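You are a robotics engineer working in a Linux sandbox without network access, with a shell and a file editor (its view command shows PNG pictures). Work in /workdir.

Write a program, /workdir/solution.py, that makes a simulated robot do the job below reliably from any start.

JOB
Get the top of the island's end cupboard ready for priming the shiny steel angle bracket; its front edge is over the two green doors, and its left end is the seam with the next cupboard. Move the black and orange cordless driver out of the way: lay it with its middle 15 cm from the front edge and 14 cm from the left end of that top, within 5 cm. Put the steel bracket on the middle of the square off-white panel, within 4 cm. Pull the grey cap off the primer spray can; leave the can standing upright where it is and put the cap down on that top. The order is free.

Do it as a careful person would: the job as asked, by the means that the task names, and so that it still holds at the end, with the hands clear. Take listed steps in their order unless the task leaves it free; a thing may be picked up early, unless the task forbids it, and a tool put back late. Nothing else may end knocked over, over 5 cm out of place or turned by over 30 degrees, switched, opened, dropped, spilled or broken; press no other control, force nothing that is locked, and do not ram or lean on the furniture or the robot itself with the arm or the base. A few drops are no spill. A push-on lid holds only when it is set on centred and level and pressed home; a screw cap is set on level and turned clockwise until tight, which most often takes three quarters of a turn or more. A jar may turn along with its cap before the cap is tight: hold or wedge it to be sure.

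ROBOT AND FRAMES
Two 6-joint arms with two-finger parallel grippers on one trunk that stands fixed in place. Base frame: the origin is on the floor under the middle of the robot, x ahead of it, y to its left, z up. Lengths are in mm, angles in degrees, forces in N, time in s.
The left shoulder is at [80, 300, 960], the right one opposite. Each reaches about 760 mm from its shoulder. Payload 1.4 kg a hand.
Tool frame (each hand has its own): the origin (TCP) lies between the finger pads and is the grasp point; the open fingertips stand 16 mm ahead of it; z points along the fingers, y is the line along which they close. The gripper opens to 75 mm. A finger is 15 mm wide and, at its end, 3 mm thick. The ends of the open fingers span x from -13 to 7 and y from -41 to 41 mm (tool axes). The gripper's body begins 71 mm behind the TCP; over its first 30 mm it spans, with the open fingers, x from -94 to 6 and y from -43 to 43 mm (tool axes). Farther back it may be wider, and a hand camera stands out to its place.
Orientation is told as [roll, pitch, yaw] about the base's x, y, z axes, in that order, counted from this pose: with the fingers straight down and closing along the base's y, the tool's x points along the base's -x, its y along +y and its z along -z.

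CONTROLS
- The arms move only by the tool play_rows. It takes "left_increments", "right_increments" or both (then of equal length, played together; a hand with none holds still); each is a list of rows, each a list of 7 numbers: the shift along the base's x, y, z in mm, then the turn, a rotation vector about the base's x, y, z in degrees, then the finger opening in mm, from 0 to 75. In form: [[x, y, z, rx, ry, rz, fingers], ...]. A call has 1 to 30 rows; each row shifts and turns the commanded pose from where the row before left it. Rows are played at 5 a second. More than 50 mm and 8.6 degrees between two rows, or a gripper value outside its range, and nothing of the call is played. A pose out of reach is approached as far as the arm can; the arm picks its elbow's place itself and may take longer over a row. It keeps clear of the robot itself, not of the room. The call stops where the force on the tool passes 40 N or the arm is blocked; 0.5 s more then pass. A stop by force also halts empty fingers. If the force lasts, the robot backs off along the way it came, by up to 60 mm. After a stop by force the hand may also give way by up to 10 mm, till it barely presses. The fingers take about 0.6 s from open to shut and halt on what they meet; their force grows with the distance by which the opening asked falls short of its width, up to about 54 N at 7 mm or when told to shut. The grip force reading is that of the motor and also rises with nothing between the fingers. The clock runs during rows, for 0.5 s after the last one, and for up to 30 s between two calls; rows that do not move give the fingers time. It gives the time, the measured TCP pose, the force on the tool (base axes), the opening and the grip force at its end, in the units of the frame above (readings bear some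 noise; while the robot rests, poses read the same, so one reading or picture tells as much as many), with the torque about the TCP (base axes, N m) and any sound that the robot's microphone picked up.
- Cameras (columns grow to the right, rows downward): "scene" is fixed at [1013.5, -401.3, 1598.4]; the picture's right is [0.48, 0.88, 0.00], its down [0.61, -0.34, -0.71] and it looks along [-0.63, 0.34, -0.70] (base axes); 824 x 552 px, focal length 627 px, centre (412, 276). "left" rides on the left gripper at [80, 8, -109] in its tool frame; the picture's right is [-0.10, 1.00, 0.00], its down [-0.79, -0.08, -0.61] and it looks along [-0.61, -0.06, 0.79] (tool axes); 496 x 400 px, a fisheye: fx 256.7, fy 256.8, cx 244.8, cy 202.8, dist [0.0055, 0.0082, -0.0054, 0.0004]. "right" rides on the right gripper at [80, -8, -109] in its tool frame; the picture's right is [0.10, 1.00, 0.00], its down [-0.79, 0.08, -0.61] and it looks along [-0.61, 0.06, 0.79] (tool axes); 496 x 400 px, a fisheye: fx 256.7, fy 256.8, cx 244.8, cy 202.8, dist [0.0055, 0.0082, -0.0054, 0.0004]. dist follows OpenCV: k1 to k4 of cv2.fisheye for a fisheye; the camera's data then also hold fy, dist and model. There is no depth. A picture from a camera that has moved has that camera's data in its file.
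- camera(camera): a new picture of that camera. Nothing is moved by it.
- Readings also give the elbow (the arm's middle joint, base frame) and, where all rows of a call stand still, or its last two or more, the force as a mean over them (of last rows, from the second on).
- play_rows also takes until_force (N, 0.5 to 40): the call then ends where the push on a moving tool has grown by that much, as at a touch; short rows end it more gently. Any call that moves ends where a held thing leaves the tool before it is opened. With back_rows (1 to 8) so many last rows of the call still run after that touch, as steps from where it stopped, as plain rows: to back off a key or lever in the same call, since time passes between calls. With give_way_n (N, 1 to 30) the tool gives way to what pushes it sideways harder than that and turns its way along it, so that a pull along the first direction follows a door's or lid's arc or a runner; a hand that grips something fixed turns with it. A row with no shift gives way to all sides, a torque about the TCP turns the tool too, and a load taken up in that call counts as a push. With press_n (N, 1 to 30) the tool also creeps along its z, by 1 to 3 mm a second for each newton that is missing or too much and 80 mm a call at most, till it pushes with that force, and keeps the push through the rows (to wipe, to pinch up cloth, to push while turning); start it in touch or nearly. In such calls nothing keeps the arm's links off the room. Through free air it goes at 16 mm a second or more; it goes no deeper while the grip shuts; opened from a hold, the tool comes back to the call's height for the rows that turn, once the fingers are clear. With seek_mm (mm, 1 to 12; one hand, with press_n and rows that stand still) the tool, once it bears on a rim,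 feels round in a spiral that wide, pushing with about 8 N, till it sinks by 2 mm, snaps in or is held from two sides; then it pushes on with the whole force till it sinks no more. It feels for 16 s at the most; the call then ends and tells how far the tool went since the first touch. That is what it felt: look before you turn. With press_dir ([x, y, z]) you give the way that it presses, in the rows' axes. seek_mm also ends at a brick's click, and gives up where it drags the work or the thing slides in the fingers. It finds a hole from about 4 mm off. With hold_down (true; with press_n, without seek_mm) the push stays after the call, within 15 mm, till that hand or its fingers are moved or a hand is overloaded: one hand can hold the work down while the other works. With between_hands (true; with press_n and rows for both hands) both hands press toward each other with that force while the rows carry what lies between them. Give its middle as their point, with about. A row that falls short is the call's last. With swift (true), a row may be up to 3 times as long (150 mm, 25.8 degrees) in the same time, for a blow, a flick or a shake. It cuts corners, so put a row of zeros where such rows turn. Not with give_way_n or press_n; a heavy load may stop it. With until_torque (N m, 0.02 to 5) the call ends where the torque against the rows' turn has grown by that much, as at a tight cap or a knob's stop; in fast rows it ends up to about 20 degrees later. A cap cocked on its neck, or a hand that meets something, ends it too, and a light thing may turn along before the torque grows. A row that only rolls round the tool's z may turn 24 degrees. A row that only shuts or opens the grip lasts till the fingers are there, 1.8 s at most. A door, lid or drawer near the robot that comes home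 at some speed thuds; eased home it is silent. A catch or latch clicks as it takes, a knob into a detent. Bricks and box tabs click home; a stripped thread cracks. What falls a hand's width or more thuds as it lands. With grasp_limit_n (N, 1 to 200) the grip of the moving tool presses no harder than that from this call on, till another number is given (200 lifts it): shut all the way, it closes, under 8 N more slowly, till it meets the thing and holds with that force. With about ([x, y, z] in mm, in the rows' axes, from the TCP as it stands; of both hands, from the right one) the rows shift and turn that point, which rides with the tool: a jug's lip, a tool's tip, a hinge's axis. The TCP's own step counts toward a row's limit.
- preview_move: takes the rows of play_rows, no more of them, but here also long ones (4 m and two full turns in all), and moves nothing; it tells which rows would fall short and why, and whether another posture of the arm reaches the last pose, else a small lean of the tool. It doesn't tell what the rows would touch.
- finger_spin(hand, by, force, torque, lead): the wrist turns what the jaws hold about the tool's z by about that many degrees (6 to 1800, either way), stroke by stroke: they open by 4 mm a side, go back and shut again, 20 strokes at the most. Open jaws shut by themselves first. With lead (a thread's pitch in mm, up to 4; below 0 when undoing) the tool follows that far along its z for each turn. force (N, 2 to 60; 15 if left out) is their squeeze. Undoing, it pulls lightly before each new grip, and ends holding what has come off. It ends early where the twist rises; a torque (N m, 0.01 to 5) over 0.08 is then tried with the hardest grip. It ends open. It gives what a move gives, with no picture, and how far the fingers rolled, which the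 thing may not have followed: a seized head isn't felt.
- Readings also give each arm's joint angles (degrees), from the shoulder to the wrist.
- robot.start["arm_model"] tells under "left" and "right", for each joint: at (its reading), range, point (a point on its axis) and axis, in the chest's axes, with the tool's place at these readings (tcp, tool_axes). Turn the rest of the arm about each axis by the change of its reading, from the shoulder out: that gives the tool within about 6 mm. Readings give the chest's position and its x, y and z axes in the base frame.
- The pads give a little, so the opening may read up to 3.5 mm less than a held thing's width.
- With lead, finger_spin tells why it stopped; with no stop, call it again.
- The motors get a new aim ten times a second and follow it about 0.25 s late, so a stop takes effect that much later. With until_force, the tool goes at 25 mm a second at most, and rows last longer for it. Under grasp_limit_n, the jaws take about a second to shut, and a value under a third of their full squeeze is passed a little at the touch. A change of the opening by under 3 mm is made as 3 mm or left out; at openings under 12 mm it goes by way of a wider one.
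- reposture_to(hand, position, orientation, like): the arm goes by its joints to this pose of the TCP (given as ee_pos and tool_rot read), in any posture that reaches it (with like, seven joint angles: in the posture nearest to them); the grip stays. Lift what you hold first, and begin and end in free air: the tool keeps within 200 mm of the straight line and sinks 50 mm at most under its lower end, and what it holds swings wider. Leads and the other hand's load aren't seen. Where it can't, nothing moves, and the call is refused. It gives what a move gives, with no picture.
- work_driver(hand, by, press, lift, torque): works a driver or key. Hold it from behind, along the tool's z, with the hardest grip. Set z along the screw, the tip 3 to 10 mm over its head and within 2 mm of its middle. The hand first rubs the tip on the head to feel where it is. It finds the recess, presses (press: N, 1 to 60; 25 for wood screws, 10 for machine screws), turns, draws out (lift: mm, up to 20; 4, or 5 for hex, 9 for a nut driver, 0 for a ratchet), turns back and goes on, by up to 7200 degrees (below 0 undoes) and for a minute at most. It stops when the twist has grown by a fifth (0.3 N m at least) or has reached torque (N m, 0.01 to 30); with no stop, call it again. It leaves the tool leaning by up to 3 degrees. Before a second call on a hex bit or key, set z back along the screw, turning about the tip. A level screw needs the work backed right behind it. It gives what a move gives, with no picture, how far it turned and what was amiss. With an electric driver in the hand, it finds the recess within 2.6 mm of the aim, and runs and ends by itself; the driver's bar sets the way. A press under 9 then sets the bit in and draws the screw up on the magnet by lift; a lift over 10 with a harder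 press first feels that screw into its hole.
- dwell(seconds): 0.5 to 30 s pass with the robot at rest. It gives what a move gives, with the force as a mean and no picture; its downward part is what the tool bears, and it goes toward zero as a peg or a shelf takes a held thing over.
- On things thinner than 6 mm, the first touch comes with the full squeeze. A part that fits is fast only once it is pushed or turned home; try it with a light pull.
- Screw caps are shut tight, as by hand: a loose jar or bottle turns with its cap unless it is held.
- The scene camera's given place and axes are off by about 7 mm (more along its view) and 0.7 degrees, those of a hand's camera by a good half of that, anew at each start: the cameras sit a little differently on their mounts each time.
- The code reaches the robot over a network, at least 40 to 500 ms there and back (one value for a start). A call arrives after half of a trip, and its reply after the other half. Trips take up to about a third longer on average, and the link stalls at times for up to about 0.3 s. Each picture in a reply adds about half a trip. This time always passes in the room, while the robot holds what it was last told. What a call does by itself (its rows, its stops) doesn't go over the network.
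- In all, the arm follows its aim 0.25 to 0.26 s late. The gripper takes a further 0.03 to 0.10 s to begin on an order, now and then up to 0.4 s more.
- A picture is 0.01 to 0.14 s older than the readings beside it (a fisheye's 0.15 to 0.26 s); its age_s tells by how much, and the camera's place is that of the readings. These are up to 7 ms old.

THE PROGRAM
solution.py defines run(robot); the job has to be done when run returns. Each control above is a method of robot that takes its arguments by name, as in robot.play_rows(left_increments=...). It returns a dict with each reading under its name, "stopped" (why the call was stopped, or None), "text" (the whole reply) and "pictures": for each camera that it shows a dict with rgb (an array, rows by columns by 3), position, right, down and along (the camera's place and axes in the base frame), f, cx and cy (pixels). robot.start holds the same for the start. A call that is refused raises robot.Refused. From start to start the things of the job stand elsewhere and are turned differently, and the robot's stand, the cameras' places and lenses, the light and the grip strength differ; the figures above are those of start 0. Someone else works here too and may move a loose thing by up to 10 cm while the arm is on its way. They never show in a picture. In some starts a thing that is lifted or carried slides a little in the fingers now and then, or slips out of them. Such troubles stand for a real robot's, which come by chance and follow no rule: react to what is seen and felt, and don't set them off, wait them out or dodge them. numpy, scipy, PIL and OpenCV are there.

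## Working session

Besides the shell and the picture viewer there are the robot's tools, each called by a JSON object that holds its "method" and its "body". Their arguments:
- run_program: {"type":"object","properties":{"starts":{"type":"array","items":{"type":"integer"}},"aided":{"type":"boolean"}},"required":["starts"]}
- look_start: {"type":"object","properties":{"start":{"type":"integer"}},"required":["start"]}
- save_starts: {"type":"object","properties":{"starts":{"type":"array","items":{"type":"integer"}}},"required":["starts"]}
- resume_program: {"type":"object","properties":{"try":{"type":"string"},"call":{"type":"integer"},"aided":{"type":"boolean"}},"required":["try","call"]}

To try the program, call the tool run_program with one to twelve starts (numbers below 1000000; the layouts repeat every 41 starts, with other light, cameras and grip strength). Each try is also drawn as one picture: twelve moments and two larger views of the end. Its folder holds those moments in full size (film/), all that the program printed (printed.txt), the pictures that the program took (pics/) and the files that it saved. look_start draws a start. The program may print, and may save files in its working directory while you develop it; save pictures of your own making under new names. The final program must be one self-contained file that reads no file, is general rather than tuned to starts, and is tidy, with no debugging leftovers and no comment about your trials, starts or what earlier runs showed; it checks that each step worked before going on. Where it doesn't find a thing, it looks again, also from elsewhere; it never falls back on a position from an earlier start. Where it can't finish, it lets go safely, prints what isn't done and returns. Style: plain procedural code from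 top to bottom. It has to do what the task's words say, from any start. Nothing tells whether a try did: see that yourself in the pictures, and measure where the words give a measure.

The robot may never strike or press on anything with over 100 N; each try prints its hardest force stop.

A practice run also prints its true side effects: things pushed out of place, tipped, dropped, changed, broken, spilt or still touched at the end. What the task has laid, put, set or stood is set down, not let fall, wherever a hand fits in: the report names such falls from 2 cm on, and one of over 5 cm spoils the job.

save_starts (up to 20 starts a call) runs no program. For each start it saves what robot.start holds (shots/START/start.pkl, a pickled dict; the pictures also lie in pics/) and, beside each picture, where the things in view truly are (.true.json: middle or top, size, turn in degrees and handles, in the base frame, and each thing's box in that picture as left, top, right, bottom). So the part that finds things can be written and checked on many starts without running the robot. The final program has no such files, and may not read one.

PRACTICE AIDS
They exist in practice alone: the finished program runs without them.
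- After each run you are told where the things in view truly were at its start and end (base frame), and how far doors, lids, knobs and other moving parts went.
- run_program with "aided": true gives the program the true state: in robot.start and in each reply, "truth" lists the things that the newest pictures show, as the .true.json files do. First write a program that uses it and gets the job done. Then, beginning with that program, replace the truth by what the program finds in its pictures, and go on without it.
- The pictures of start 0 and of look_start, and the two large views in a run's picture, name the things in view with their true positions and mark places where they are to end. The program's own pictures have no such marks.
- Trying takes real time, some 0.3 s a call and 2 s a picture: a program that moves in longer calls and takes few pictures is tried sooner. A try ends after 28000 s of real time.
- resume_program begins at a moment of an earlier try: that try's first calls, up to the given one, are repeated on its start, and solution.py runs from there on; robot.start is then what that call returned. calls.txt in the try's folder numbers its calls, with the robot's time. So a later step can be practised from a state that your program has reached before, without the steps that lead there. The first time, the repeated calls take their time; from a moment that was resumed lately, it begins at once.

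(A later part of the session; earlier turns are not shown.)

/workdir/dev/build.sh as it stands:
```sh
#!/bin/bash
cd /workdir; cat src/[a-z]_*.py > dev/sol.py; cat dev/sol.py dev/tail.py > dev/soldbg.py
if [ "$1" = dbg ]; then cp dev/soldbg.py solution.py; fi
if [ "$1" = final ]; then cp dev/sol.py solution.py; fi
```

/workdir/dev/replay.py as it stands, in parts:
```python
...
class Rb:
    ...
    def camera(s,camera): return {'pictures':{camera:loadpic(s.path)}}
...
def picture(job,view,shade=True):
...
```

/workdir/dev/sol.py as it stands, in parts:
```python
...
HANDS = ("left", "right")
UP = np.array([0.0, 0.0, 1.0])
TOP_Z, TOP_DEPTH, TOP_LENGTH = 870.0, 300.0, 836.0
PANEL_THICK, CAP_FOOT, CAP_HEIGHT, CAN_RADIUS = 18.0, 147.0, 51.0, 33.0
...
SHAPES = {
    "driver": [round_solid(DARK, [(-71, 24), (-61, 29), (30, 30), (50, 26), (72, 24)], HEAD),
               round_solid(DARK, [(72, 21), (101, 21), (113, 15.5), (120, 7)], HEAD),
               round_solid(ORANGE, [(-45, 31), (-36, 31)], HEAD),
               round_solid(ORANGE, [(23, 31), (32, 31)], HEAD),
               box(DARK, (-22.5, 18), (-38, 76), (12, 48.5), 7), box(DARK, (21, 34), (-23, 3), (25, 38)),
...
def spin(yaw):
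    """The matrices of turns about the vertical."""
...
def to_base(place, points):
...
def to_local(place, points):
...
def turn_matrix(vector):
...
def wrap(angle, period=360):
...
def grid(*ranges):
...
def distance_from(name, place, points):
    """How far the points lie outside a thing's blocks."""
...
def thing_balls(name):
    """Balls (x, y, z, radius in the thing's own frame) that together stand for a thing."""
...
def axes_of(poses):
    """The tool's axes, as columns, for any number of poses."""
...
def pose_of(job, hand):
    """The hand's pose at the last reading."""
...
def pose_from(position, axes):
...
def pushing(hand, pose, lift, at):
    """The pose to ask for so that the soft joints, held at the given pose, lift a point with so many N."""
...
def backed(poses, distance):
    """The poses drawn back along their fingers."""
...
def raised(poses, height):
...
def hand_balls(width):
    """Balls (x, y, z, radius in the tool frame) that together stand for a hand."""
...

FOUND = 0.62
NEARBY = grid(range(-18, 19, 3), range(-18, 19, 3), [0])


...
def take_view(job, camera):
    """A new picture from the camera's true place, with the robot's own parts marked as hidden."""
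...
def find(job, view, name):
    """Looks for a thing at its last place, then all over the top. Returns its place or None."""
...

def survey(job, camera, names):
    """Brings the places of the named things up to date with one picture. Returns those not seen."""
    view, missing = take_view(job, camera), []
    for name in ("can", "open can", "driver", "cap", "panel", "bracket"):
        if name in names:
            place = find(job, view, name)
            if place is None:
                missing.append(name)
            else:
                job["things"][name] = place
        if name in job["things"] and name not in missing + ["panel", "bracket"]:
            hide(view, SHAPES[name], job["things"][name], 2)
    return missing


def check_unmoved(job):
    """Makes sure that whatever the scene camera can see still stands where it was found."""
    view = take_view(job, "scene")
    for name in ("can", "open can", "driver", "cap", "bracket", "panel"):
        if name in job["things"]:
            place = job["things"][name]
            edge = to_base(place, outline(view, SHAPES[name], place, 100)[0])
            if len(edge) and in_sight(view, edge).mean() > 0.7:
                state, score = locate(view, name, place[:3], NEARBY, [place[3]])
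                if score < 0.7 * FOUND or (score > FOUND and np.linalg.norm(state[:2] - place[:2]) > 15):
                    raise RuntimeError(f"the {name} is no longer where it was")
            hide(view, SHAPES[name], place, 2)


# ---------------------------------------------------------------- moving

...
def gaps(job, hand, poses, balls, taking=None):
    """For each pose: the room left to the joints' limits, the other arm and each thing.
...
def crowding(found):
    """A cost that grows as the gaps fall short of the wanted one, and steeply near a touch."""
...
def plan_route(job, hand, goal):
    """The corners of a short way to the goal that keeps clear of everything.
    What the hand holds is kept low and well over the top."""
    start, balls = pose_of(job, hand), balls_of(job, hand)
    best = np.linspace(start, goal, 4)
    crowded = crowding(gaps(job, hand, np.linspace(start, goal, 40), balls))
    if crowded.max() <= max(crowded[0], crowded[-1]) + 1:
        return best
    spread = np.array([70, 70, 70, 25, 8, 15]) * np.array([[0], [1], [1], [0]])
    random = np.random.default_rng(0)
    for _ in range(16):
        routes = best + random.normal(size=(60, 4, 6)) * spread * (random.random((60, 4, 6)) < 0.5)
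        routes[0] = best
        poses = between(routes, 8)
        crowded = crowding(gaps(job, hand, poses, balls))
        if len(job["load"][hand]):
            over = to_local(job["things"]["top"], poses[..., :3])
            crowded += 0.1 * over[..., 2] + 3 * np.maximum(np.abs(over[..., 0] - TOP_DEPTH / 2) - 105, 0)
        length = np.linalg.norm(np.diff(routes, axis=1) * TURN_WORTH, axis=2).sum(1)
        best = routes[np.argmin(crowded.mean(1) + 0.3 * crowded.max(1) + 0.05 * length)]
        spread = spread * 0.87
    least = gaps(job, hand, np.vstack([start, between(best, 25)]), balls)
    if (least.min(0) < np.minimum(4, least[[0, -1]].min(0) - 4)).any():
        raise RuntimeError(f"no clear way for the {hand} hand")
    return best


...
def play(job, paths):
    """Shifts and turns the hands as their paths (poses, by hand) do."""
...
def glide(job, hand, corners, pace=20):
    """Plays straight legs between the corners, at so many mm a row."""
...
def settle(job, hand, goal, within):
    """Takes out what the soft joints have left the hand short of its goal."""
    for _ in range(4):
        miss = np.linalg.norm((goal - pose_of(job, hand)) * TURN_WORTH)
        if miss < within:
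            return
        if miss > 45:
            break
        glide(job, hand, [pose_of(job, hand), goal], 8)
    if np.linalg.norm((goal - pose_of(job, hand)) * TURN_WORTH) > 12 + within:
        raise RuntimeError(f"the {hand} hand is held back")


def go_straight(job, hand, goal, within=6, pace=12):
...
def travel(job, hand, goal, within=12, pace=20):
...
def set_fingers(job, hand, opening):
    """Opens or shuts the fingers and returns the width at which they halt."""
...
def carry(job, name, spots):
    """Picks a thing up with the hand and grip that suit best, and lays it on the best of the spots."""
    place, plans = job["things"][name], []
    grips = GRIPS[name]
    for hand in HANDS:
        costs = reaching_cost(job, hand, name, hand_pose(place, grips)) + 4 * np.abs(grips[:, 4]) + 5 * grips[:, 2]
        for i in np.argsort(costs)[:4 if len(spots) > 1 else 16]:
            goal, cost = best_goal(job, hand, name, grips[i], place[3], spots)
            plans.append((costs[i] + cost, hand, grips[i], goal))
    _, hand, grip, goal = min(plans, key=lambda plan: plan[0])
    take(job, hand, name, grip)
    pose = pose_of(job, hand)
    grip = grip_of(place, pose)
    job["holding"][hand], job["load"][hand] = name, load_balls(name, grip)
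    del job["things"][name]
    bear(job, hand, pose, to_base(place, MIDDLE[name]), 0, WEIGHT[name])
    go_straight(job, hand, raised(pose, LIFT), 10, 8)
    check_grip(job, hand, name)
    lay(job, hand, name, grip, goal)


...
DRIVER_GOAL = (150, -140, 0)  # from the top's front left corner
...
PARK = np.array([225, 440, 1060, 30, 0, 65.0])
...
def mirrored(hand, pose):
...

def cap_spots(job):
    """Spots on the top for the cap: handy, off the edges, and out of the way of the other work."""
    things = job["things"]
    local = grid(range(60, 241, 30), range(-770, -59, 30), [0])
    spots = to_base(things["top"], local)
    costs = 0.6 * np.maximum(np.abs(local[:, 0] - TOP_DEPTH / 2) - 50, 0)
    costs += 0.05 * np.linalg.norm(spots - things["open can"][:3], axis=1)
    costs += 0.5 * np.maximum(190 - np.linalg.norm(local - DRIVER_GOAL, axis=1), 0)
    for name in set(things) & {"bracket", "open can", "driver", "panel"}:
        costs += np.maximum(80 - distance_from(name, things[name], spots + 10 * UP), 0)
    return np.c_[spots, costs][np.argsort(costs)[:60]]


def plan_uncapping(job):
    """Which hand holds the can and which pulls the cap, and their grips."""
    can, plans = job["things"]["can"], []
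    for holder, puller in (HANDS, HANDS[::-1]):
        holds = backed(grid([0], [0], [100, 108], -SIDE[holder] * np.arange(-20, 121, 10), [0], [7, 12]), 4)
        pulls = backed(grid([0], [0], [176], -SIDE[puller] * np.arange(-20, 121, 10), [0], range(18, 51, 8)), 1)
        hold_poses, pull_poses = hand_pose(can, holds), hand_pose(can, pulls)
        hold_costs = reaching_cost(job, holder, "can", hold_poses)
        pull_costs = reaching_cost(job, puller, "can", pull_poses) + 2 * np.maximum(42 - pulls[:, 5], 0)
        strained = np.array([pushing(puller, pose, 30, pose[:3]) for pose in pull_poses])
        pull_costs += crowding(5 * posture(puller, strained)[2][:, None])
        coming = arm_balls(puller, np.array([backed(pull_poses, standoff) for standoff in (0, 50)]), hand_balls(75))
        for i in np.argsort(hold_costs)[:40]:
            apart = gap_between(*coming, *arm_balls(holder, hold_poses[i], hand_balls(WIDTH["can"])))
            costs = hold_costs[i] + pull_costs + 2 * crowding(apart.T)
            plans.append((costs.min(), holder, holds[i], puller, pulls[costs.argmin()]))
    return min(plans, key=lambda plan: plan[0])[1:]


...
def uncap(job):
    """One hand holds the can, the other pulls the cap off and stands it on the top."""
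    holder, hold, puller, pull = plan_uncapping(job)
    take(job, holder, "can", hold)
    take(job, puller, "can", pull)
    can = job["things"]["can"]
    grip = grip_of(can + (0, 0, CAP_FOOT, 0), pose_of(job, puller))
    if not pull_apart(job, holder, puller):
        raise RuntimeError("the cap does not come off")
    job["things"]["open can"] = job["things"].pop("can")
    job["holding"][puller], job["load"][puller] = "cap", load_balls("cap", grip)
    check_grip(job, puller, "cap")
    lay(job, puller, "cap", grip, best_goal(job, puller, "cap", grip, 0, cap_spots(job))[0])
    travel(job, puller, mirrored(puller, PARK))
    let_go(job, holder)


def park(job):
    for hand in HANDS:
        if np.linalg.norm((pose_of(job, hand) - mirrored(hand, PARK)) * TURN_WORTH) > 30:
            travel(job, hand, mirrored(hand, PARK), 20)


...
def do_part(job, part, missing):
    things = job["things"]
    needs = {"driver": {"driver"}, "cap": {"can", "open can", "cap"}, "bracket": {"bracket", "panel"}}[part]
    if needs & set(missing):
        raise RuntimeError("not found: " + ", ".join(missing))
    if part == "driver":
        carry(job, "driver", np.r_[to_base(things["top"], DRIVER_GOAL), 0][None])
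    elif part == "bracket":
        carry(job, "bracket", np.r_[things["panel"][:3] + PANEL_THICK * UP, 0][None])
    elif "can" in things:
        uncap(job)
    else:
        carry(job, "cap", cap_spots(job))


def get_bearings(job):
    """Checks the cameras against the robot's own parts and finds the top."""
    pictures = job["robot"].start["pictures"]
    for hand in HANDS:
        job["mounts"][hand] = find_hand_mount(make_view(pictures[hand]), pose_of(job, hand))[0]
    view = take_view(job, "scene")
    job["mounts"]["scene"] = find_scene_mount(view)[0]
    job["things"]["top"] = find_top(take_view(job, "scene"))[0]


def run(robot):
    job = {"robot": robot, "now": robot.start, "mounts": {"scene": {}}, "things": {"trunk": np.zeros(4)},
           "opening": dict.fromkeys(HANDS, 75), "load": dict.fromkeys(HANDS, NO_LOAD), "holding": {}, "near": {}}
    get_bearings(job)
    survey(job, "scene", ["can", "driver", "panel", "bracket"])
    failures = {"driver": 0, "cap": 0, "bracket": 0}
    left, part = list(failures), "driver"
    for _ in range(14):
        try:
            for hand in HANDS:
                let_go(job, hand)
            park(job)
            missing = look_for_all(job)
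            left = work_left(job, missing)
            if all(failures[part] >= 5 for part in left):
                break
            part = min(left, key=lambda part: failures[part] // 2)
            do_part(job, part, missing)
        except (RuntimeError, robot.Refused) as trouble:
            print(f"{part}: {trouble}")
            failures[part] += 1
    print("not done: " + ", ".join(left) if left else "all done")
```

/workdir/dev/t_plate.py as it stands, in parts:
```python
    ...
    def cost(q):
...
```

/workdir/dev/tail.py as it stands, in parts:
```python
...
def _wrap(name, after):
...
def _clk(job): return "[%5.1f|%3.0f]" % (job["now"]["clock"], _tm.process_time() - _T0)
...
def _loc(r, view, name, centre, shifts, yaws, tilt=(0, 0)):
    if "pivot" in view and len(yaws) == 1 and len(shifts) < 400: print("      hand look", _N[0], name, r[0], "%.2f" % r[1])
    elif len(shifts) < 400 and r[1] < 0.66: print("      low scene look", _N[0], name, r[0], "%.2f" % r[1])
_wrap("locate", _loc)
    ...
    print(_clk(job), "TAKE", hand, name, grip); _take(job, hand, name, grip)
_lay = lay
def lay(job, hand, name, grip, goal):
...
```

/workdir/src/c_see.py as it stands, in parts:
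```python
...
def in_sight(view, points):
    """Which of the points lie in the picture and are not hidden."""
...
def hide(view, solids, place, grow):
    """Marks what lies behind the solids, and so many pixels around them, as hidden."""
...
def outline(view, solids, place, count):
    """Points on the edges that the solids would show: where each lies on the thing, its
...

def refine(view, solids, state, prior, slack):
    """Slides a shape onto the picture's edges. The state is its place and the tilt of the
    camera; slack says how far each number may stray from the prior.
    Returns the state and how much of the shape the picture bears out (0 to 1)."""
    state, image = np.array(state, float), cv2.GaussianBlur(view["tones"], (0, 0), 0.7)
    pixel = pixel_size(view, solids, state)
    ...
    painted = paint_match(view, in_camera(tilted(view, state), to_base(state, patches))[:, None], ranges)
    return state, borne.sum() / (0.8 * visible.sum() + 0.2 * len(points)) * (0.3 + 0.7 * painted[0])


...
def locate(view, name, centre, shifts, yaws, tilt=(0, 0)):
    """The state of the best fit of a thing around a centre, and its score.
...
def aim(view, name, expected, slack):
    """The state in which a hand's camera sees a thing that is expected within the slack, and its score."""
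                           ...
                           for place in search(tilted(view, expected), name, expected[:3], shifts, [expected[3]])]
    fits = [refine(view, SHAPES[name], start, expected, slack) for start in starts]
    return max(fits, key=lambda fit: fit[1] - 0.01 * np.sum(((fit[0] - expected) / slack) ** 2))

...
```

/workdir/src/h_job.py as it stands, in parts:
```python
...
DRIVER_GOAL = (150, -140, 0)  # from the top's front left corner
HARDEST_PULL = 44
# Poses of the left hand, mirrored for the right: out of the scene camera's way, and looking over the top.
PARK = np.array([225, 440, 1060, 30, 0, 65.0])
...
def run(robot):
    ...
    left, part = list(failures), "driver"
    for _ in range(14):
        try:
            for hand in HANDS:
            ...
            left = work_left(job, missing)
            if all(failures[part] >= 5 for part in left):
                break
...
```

View /workdir/dev/c.png

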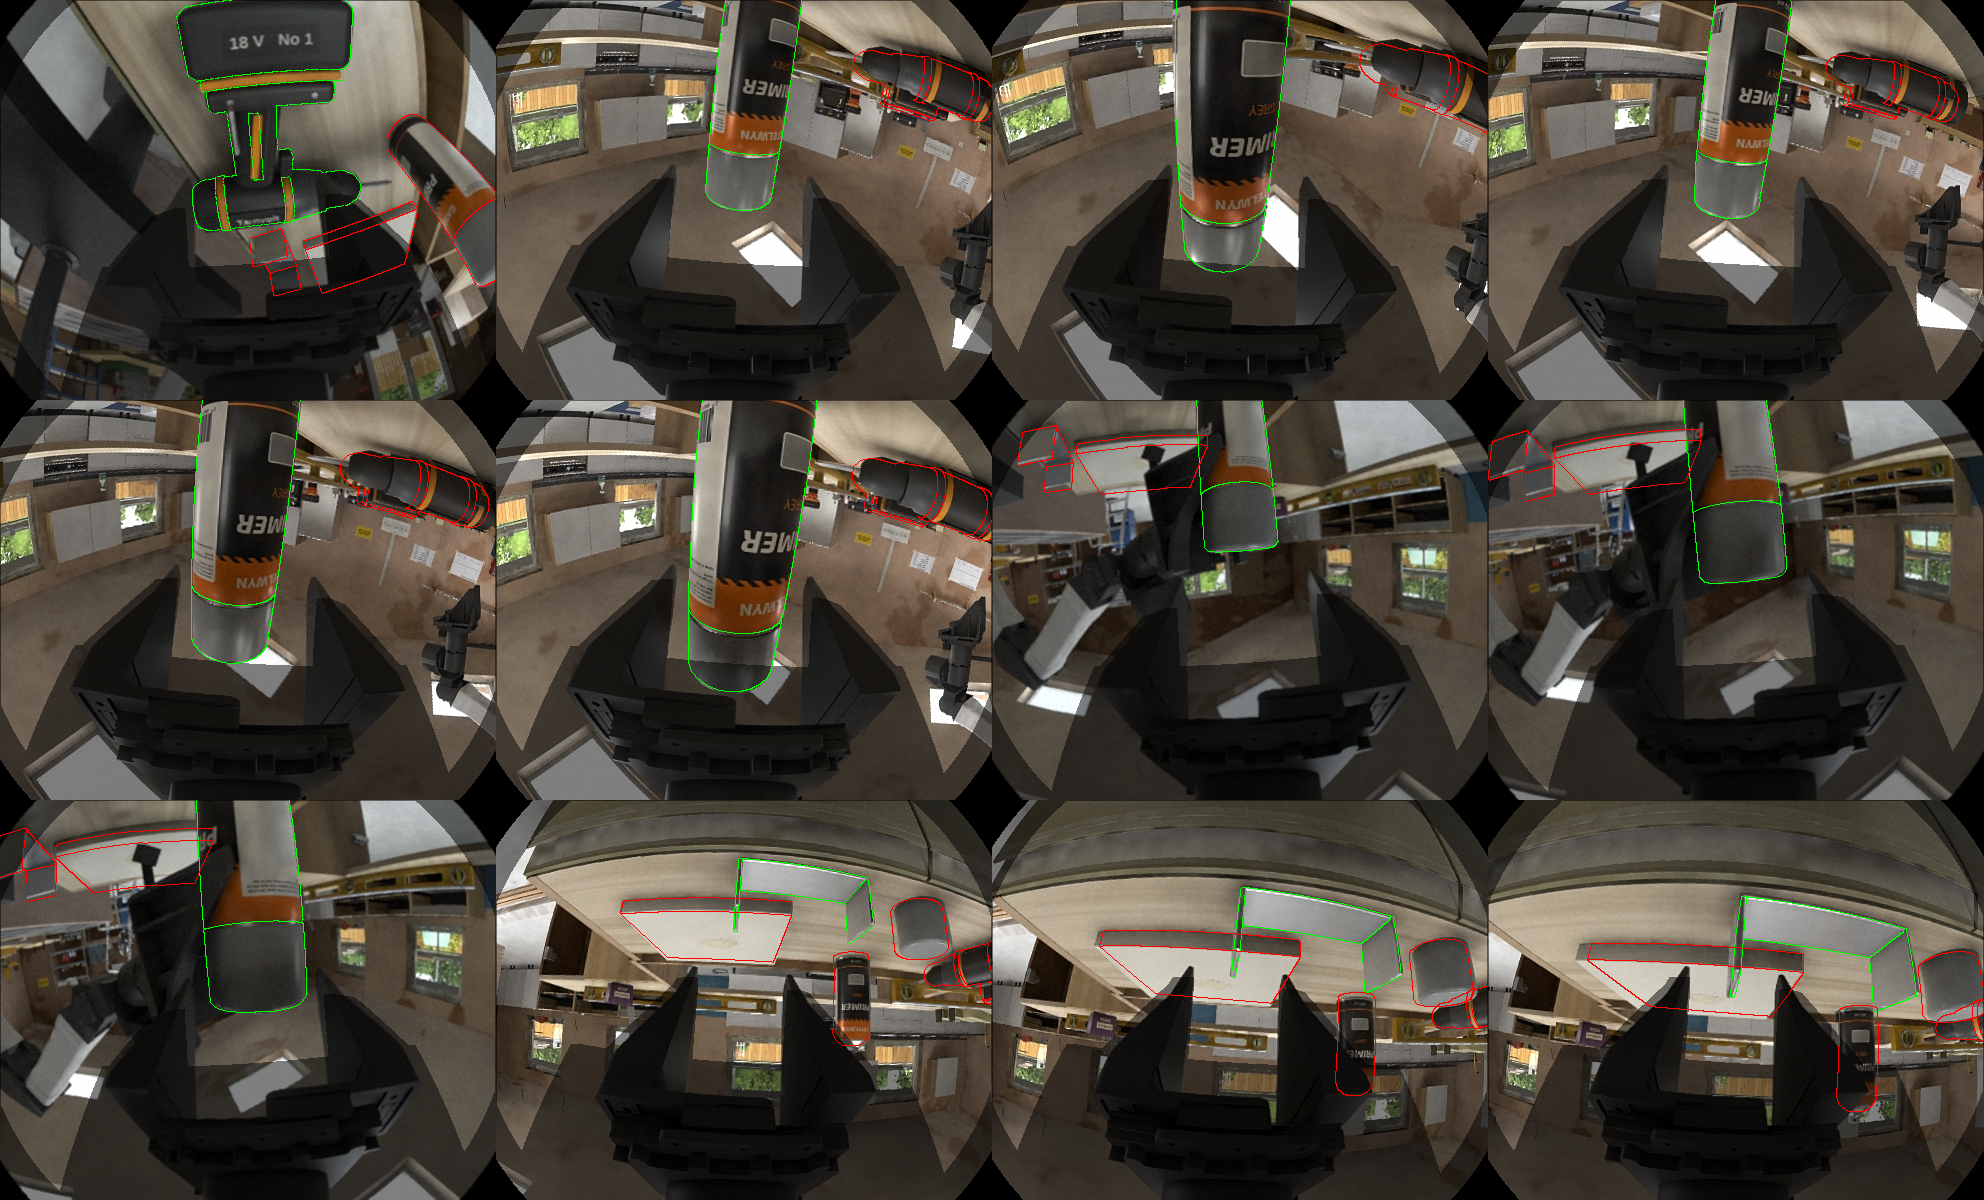

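```bash
cd /workdir && python - <<'EOF'
def sub(path, old, new):
    s=open(path).read(); assert s.count(old)==1,(path,old,s.count(old)); open(path,'w').write(s.replace(old,new))
sub('src/c_see.py','def refine(view, solids, state, prior, slack):','def refine(view, solids, state, prior, slack, by_paint=0.7):')
sub('src/c_see.py','''    return state, borne.sum() / (0.8 * visible.sum() + 0.2 * len(points)) * (0.3 + 0.7 * painted[0])''',
'''    return state, borne.sum() / (0.8 * visible.sum() + 0.2 * len(points)) * (1 - by_paint * (1 - painted[0]))''')
sub('src/c_see.py','start, expected, slack) for start in starts]','start, expected, slack, 0.2) for start in starts]')
s=open('src/e_look.py').read()
i=s.index('def survey(')
s=s[:i]+'''def survey(job, camera, names):
    """Brings the places of the named things up to date with one picture. Returns those not seen."""
    view, missing = take_view(job, camera), []
    for name in TALL + FLAT:
        if name in names:
            place = find(job, view, name)
            if place is None:
                missing.append(name)
            else:
                job["things"][name] = place
        if name in TALL and name in job["things"] and name not in missing:
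            hide(view, SHAPES[name], job["things"][name], 2)
    return missing


def moved_things(job):
    """The things that the scene camera should see at their places, but doesn't."""
    view, moved = take_view(job, "scene"), []
    for name in TALL + FLAT[::-1]:
        place = job["things"].get(name)
        if place is None:
            continue
        edge = to_base(place, outline(view, SHAPES[name], place, 100)[0])
        if name not in job["gripped"].values() and len(edge) and in_sight(view, edge).mean() > 0.55:
            state, score = locate(view, name, place[:3], NEARBY, [place[3]])
            if score < 0.6 * FOUND or (score > 0.8 * FOUND and np.linalg.norm(state[:2] - place[:2]) > 14):
                moved.append(name)
        hide(view, SHAPES[name], place, 2)
    return moved
'''
s=s.replace('''FOUND = 0.62
''','''FOUND = 0.62
TALL, FLAT = ("can", "open can", "driver", "cap"), ("panel", "bracket")
''')
open('src/e_look.py','w').write(s)
sub('src/f_move.py','''    random = np.random.default_rng(0)
    for _ in range(16):
        routes = best + random.normal(size=(60, 4, 6)) * spread * (random.random((60, 4, 6)) < 0.5)''','''    for _ in range(16):
        routes = best + job["random"].normal(size=(60, 4, 6)) * spread * job["random"].integers(2, size=(60, 4, 6))''')
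sub('src/f_move.py','''    for _ in range(4):
        miss =''','''    for _ in range(3):
        miss =''')
EOF
cat > src/g_handle.py <<'EOF'


# ---------------------------------------------------------------- taking and laying

LIFT, STANDOFFS = 36, (105, 62, 34)
NO_LOAD = np.zeros((0, 4))
# For each thing: the opening to come with, its width in the grip, its weight, and its middle.
OPENING = {"driver": 75, "bracket": 50, "cap": 75, "can": 75}
WIDTH = {"driver": 42, "bracket": 3, "cap": 65, "can": 65}
WEIGHT = {"driver": 14, "bracket": 2.5, "cap": 0}
MIDDLE = {"driver": (10, 14, 0), "bracket": (0, 0, 0), "cap": (0, 0, 0)}
# The poses of a hand on a thing, in the thing's frame: the driver by its handle, clear of
# the trigger, the bracket by one upright, the cap from above.
GRIPS = {"driver": grid([-2.5], [34], [31], [-90, 90], range(-16, 17, 4), [68, 75, 82]),
         "bracket": grid([-58.5, 58.5], [0], [32, 41], [-90, 90], [0], [50, 60, 70, 80]),
         "cap": grid([0], [0], [29], range(-90, 91, 15), [0], [40, 55, 70])}


def hand_pose(places, grips):
    """The hand's poses for grips on a thing at the given places."""
    position = (spin(places[..., 3]) @ grips[..., :3, None])[..., 0] + places[..., :3]
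    angles = grips[..., 3:] + places[..., 3:] * (1, 0, 0)
    return np.concatenate([position, wrap(angles)], -1)


def grip_of(place, pose):
    return np.r_[to_local(place, pose[:3]), wrap(pose[3] - place[3]), pose[4:]]


def place_under(pose, grip):
    """The place on the top right below a thing that is held with the grip."""
    yaw = pose[3] - grip[3]
    return np.r_[(pose[:3] - spin(yaw) @ grip[:3])[:2], TOP_Z, yaw]


def load_balls(name, grip):
    """The balls of a held thing, in the tool frame."""
    balls = thing_balls(name)
    return np.c_[(balls[:, :3] - grip[:3]) @ axes_of(grip), balls[:, 3]]


def reaching_cost(job, hand, name, poses):
    """How crowded it is for a hand that comes to a thing along its fingers."""
    balls = hand_balls(OPENING[name])
    return sum(crowding(gaps(job, hand, backed(poses, standoff), balls, name)) for standoff in (0, 50, STANDOFFS[0]))


def best_goal(job, hand, name, grip, yaw, spots):
    """The best place for a held thing, and its cost. Each spot is x, y, z and a cost of its own."""
    job = dict(job, things={other: place for other, place in job["things"].items() if other != name})
    turns = np.repeat(np.arange(-120, 121, 15), len(spots))
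    spots = np.resize(spots, (len(turns), 4))
    places = np.c_[spots[:, :3] - spin(yaw + turns) @ MIDDLE[name], yaw + turns]
    poses, balls = hand_pose(places, grip), hand_balls(OPENING[name])
    costs = spots[:, 3] + (0.02 + 0.02 * WEIGHT[name]) * np.abs(turns)
    costs += crowding(gaps(job, hand, raised(poses, 12), np.vstack([balls, load_balls(name, grip)])))
    for some in (poses, raised(poses, LIFT), backed(poses, 80)):
        costs += crowding(gaps(job, hand, some, balls))
    return places[costs.argmin()], costs.min()


def reach_for(job, hand, name, grip):
    """Brings the open hand round a thing in stages, each aimed by a look with its own camera."""
    state = np.r_[job["things"][name], 0, 0]
    job["opening"][hand] = OPENING[name]
    travel(job, hand, raised(backed(hand_pose(state[:4], grip), STANDOFFS[0]), 12))
    slack = np.array([8, 8, 7, 4, 3, 3])
    for standoff in (*STANDOFFS[1:], 0):
        if moved := moved_things(job):
            raise RuntimeError("no longer at its place: " + ", ".join(moved))
        view = take_view(job, hand)
        for other in set(job["things"]) & set(TALL) - {name}:
            hide(view, SHAPES[other], job["things"][other], 5)
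        seen, score = aim(view, name, state, slack)
        if score < 0.8 * FOUND or (np.abs(seen - state) > 3.5 * slack).any():
            raise RuntimeError(f"the {hand} hand does not see the {name} where it should be")
        state, slack, job["near"][hand] = seen, np.array([4, 4, 3, 2, 1.2, 1.2]), True
        pose = backed(hand_pose(state[:4], grip), standoff)
        pose = pose_from(pose[:3], turn_matrix([-state[4], -state[5], 0]) @ axes_of(pose))
        go_straight(job, hand, pose, 6 if standoff == STANDOFFS[1] else 4, 8)


def has_hold(job, hand, name):
    return max(1, WIDTH[name] - 9) < job["now"][hand + "_width"] < WIDTH[name] + 9


def check_hold(job, hand, name):
    if not has_hold(job, hand, name):
        raise RuntimeError(f"the {name} is not properly in the {hand} hand")


def take(job, hand, name, grip):
    reach_for(job, hand, name, grip)
    job["gripped"][hand] = name
    set_fingers(job, hand, 0)
    check_hold(job, hand, name)


def take_up(job, hand, name, grip):
    """Notes that a thing now goes with the hand."""
    job["gripped"][hand], job["grips"][hand], job["load"][hand] = name, grip, load_balls(name, grip)
    job["things"].pop(name, None)


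def bear(job, hand, at, start, end):
    """Changes the lifting force that a hand puts on a point."""
    steps = np.linspace(start, end, int(abs(end - start) / 1.5) + 2)
    play(job, {hand: np.array([pushing(hand, pose_of(job, hand), lift, at) for lift in steps])})


def lower_to_rest(job, hand):
    """Lowers a held thing until the hand stops following, and takes the pressure off again."""
    start, asked, lag = pose_of(job, hand), 0, 0
    while asked < 300 and lag < 10:
        glide(job, hand, [start, raised(start, -7)], 4)
        asked += 7
        lag = asked - (start[2] - pose_of(job, hand)[2])
    glide(job, hand, [start, raised(start, lag - 1)], 4)


def let_go(job, hand):
    """Sets down what the hand carries, opens it and draws it back."""
    name, grip = job["gripped"].pop(hand, None), job["grips"].pop(hand, None)
    if grip is not None:
        job["load"][hand] = NO_LOAD
        job["things"].setdefault(name, place_under(pose_of(job, hand), grip))
        if job["now"][hand + "_width"] > 1:
            lower_to_rest(job, hand)
            bear(job, hand, to_base(place_under(pose_of(job, hand), grip), MIDDLE[name]), WEIGHT[name], 0)
    if job["opening"][hand] == 0:
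        set_fingers(job, hand, OPENING.get(name, 75))
    if job["near"].pop(hand, False):
        pose = pose_of(job, hand)
        glide(job, hand, [pose, backed(pose, 30), raised(backed(pose, 85), 12)], 10)


def lay(job, hand, find_spots):
    """Carries the held thing to the best of the spots, makes sure that nothing has changed, and sets it down."""
    name, grip = job["gripped"][hand], job["grips"][hand]
    for _ in range(4):
        goal = best_goal(job, hand, name, grip, place_under(pose_of(job, hand), grip)[3], find_spots(job))[0]
        travel(job, hand, raised(hand_pose(goal, grip), LIFT), 8, 12)
        check_hold(job, hand, name)
        moved = moved_things(job)
        if not moved:
            glide(job, hand, [pose_of(job, hand), raised(hand_pose(goal, grip), 12)], 6)
            job["things"][name] = goal
            return let_go(job, hand)
        if survey(job, "scene", moved):
            break
    raise RuntimeError("no longer at its place: " + ", ".join(moved))


def carry(job, name, find_spots):
    """Picks a thing up with the hand and grip that suit best, and lays it on the best of the spots."""
    place, grips, spots, plans = job["things"][name], GRIPS[name], find_spots(job), []
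    for hand in HANDS:
        costs = reaching_cost(job, hand, name, hand_pose(place, grips)) + 4 * np.abs(grips[:, 4]) + 5 * grips[:, 2]
        for i in np.argsort(costs)[:4 if len(spots) > 1 else 16]:
            plans.append((costs[i] + best_goal(job, hand, name, grips[i], place[3], spots)[1], hand, grips[i]))
    _, hand, grip = min(plans, key=lambda plan: plan[0])
    take(job, hand, name, grip)
    pose = pose_of(job, hand)
    take_up(job, hand, name, grip_of(place, pose))
    bear(job, hand, to_base(place, MIDDLE[name]), 0, WEIGHT[name])
    go_straight(job, hand, raised(pose, LIFT), 10, 8)
    check_hold(job, hand, name)
    lay(job, hand, find_spots)
EOF
python - <<'EOF'
def sub(path, old, new):
    s=open(path).read(); assert s.count(old)==1,(path,old,s.count(old)); open(path,'w').write(s.replace(old,new))
P='/workdir/src/h_job.py'
s=open(P).read()
a=s.index('def cap_spots'); b=s.index('def plan_uncapping')
s=s[:a]+'''def driver_spot(job):
    return np.r_[to_base(job["things"]["top"], DRIVER_GOAL), 0][None]


def bracket_spot(job):
    return np.r_[job["things"]["panel"][:3] + PANEL_THICK * UP, 0][None]


def spare_spots(job):
    """Spots on the bare top: off the edges, and out of the way of the things and of the other work."""
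    things = job["things"]
    local = grid(range(60, 241, 30), range(-770, -59, 30), [0])
    spots = to_base(things["top"], local)
    costs = 0.6 * np.maximum(np.abs(local[:, 0] - TOP_DEPTH / 2) - 50, 0)
    costs += 0.5 * np.maximum(190 - np.linalg.norm(local - DRIVER_GOAL, axis=1), 0)
    for hand in job["grips"]:
        costs += 0.05 * np.linalg.norm(spots - pose_of(job, hand)[:3], axis=1)
    for name in set(things) & set(TALL + FLAT) - {"cap"}:
        costs += np.maximum(80 - distance_from(name, things[name], spots + 10 * UP), 0)
    return np.c_[spots, costs][np.argsort(costs)[:70]]


'''+s[b:]
a=s.index('    job["things"]["open can"] = job["things"].pop("can")'); b=s.index('def park(')
s=s[:a]+'''    job["things"]["open can"], job["gripped"][holder] = job["things"].pop("can"), "open can"
    take_up(job, puller, "cap", grip)
    check_hold(job, puller, "cap")
    lay(job, puller, spare_spots)
    travel(job, puller, mirrored(puller, PARK))
    let_go(job, holder)


def free_hands(job):
    """Puts aside what is still being carried, and lets go with both hands."""
    for hand in list(job["grips"]):
        if has_hold(job, hand, job["gripped"][hand]):
            try:
                lay(job, hand, spare_spots)
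            except RuntimeError as trouble:
                print(trouble)
    for hand in sorted(HANDS, key=lambda hand: -pose_of(job, hand)[2]):
        let_go(job, hand)


'''+s[b:]
a=s.index('    if part == "driver":'); b=s.index('def get_bearings')
s=s[:a]+'''    if part == "cap" and "can" in things:
        uncap(job)
    else:
        carry(job, part, {"driver": driver_spot, "cap": spare_spots, "bracket": bracket_spot}[part])


'''+s[b:]
s=s.replace('''"load": dict.fromkeys(HANDS, NO_LOAD), "holding": {}, "near": {}}''','''"load": dict.fromkeys(HANDS, NO_LOAD),
           "gripped": {}, "grips": {}, "near": {}, "random": np.random.default_rng(0)}''')
s=s.replace('''            for hand in HANDS:
                let_go(job, hand)
            park(job)''','''            free_hands(job)
            park(job)''')
open(P,'w').write(s)
P='/workdir/dev/tail.py'
s=open(P).read()
a=s.index('_lay = lay')
s=s[:a]+'''_wrap("best_goal", lambda r, job, hand, name, grip, yaw, spots: hand in job["grips"] and print(_clk(job), "LAY", hand, name, grip, r[0], "%.0f" % r[1]))
_wrap("aim", lambda r, view, name, exp, slack: print("      hand look", _N[0], name, r[0], r[0] - exp, "%.2f" % r[1]))
_wrap("moved_things", lambda r, job: r and print("      MOVED", _N[0], r))
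'''
s=s.replace('''    if "pivot" in view and len(yaws) == 1 and len(shifts) < 400: print("      hand look", _N[0], name, r[0], "%.2f" % r[1])
    elif len''','''    if len''')
open(P,'w').write(s)
EOF
cd /workdir; dev/build.sh dbg; python -m pyflakes dev/sol.py 2>&1 | head; python dev/t_aim.py
```

```text
python3.13: No module named pyflakes
6 left driver [ 394.8  104.4 1005.4 -108.1    4.    81.6] [-0.6  0.   1.6 -0.4  0.6 -0.5] 0.88 0.6s
8 left driver [ 398.1   97.7  968.5 -108.6    4.    81.6] [-0.6 -0.3  1.9 -0.4  0.8 -0.8] 0.83 0.6s
10 left driver [ 398.3   92.6  937.2 -108.8    3.9   81.1] [-1.1 -0.7  1.9 -0.3  0.4 -0.4] 0.84 0.8s
14 right can [ 507.5 -102.8 1000.6   49.3    0.1   12.1] [  0.2   2.  -14.7   0.9  -1.   -1.1] 0.94 0.4s
16 right can [545.5 -50.6 967.2  50.6   3.6   3.8] [  6.7   0.4 -12.8   0.8  -1.   -1.1] 0.74 0.4s
19 right can [ 520.6 -113.   998.4   59.4    0.1   12.4] [ -2.6  -0.8 -12.2   1.   -1.5  -1.6] 0.95 0.4s
21 right can [542.2 -71.4 981.3  60.7   2.1  11. ] [  0.5  -2.8 -10.9   0.9  -0.8  -1.7] 0.91 0.4s
23 right can [560.9 -51.7 978.1  59.8   1.5  12. ] [ 1.8 -3.9 -9.9  1.2  0.2 -2.2] 0.79 0.4s
25 left can [ 543.2   73.3 1097.   -69.1    0.1   26.2] [-5.4  4.5 -4.7 -0.5  3.9  2.1] 0.81 0.3s
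27 left can [ 553.    40.2 1071.8  -70.5    1.1   21.7] [-5.8  6.  -1.6 -0.4  4.5  2.1] 0.74 0.3s
29 left can [ 559.9   18.4 1057.   -70.2    0.1   20.9] [-4.4  4.4 -0.7 -0.9  4.4  2.4] 0.69 0.3s
33 right bracket [ 272.9 -213.5  986.3   -2.7    0.2   50.2] [ 7.4 -2.  -7.5  1.9  0.2 -7. ] 0.90 0.2s
35 right bracket [ 310.3 -220.   939.8   -1.2   -0.1   56.3] [ 7.  -2.9 -8.4  2.5 -1.2 -6.9] 0.88 0.2s
37 right bracket [ 328.7 -222.   919.5   -0.4    1.1   57.1] [  7.3  -2.2 -10.7   3.6  -2.2  -6.2] 0.86 0.2s
```

```bash
cd /workdir && python - <<'EOF'
P='/workdir/src/h_job.py'
s=open(P).read()
s=s.replace('''    for _ in range(14):
        try:''','''    for attempt in range(MOST_ATTEMPTS + 4):
        try:''').replace('''            if all(failures[part] >= 5 for part in left):''','''            if attempt >= MOST_ATTEMPTS or all(failures[part] >= 5 for part in left):''').replace('HARDEST_PULL = 44\n','HARDEST_PULL, MOST_ATTEMPTS = 44, 16\n')
open(P,'w').write(s)
EOF
dev/build.sh dbg
```

```text
(no output)
```

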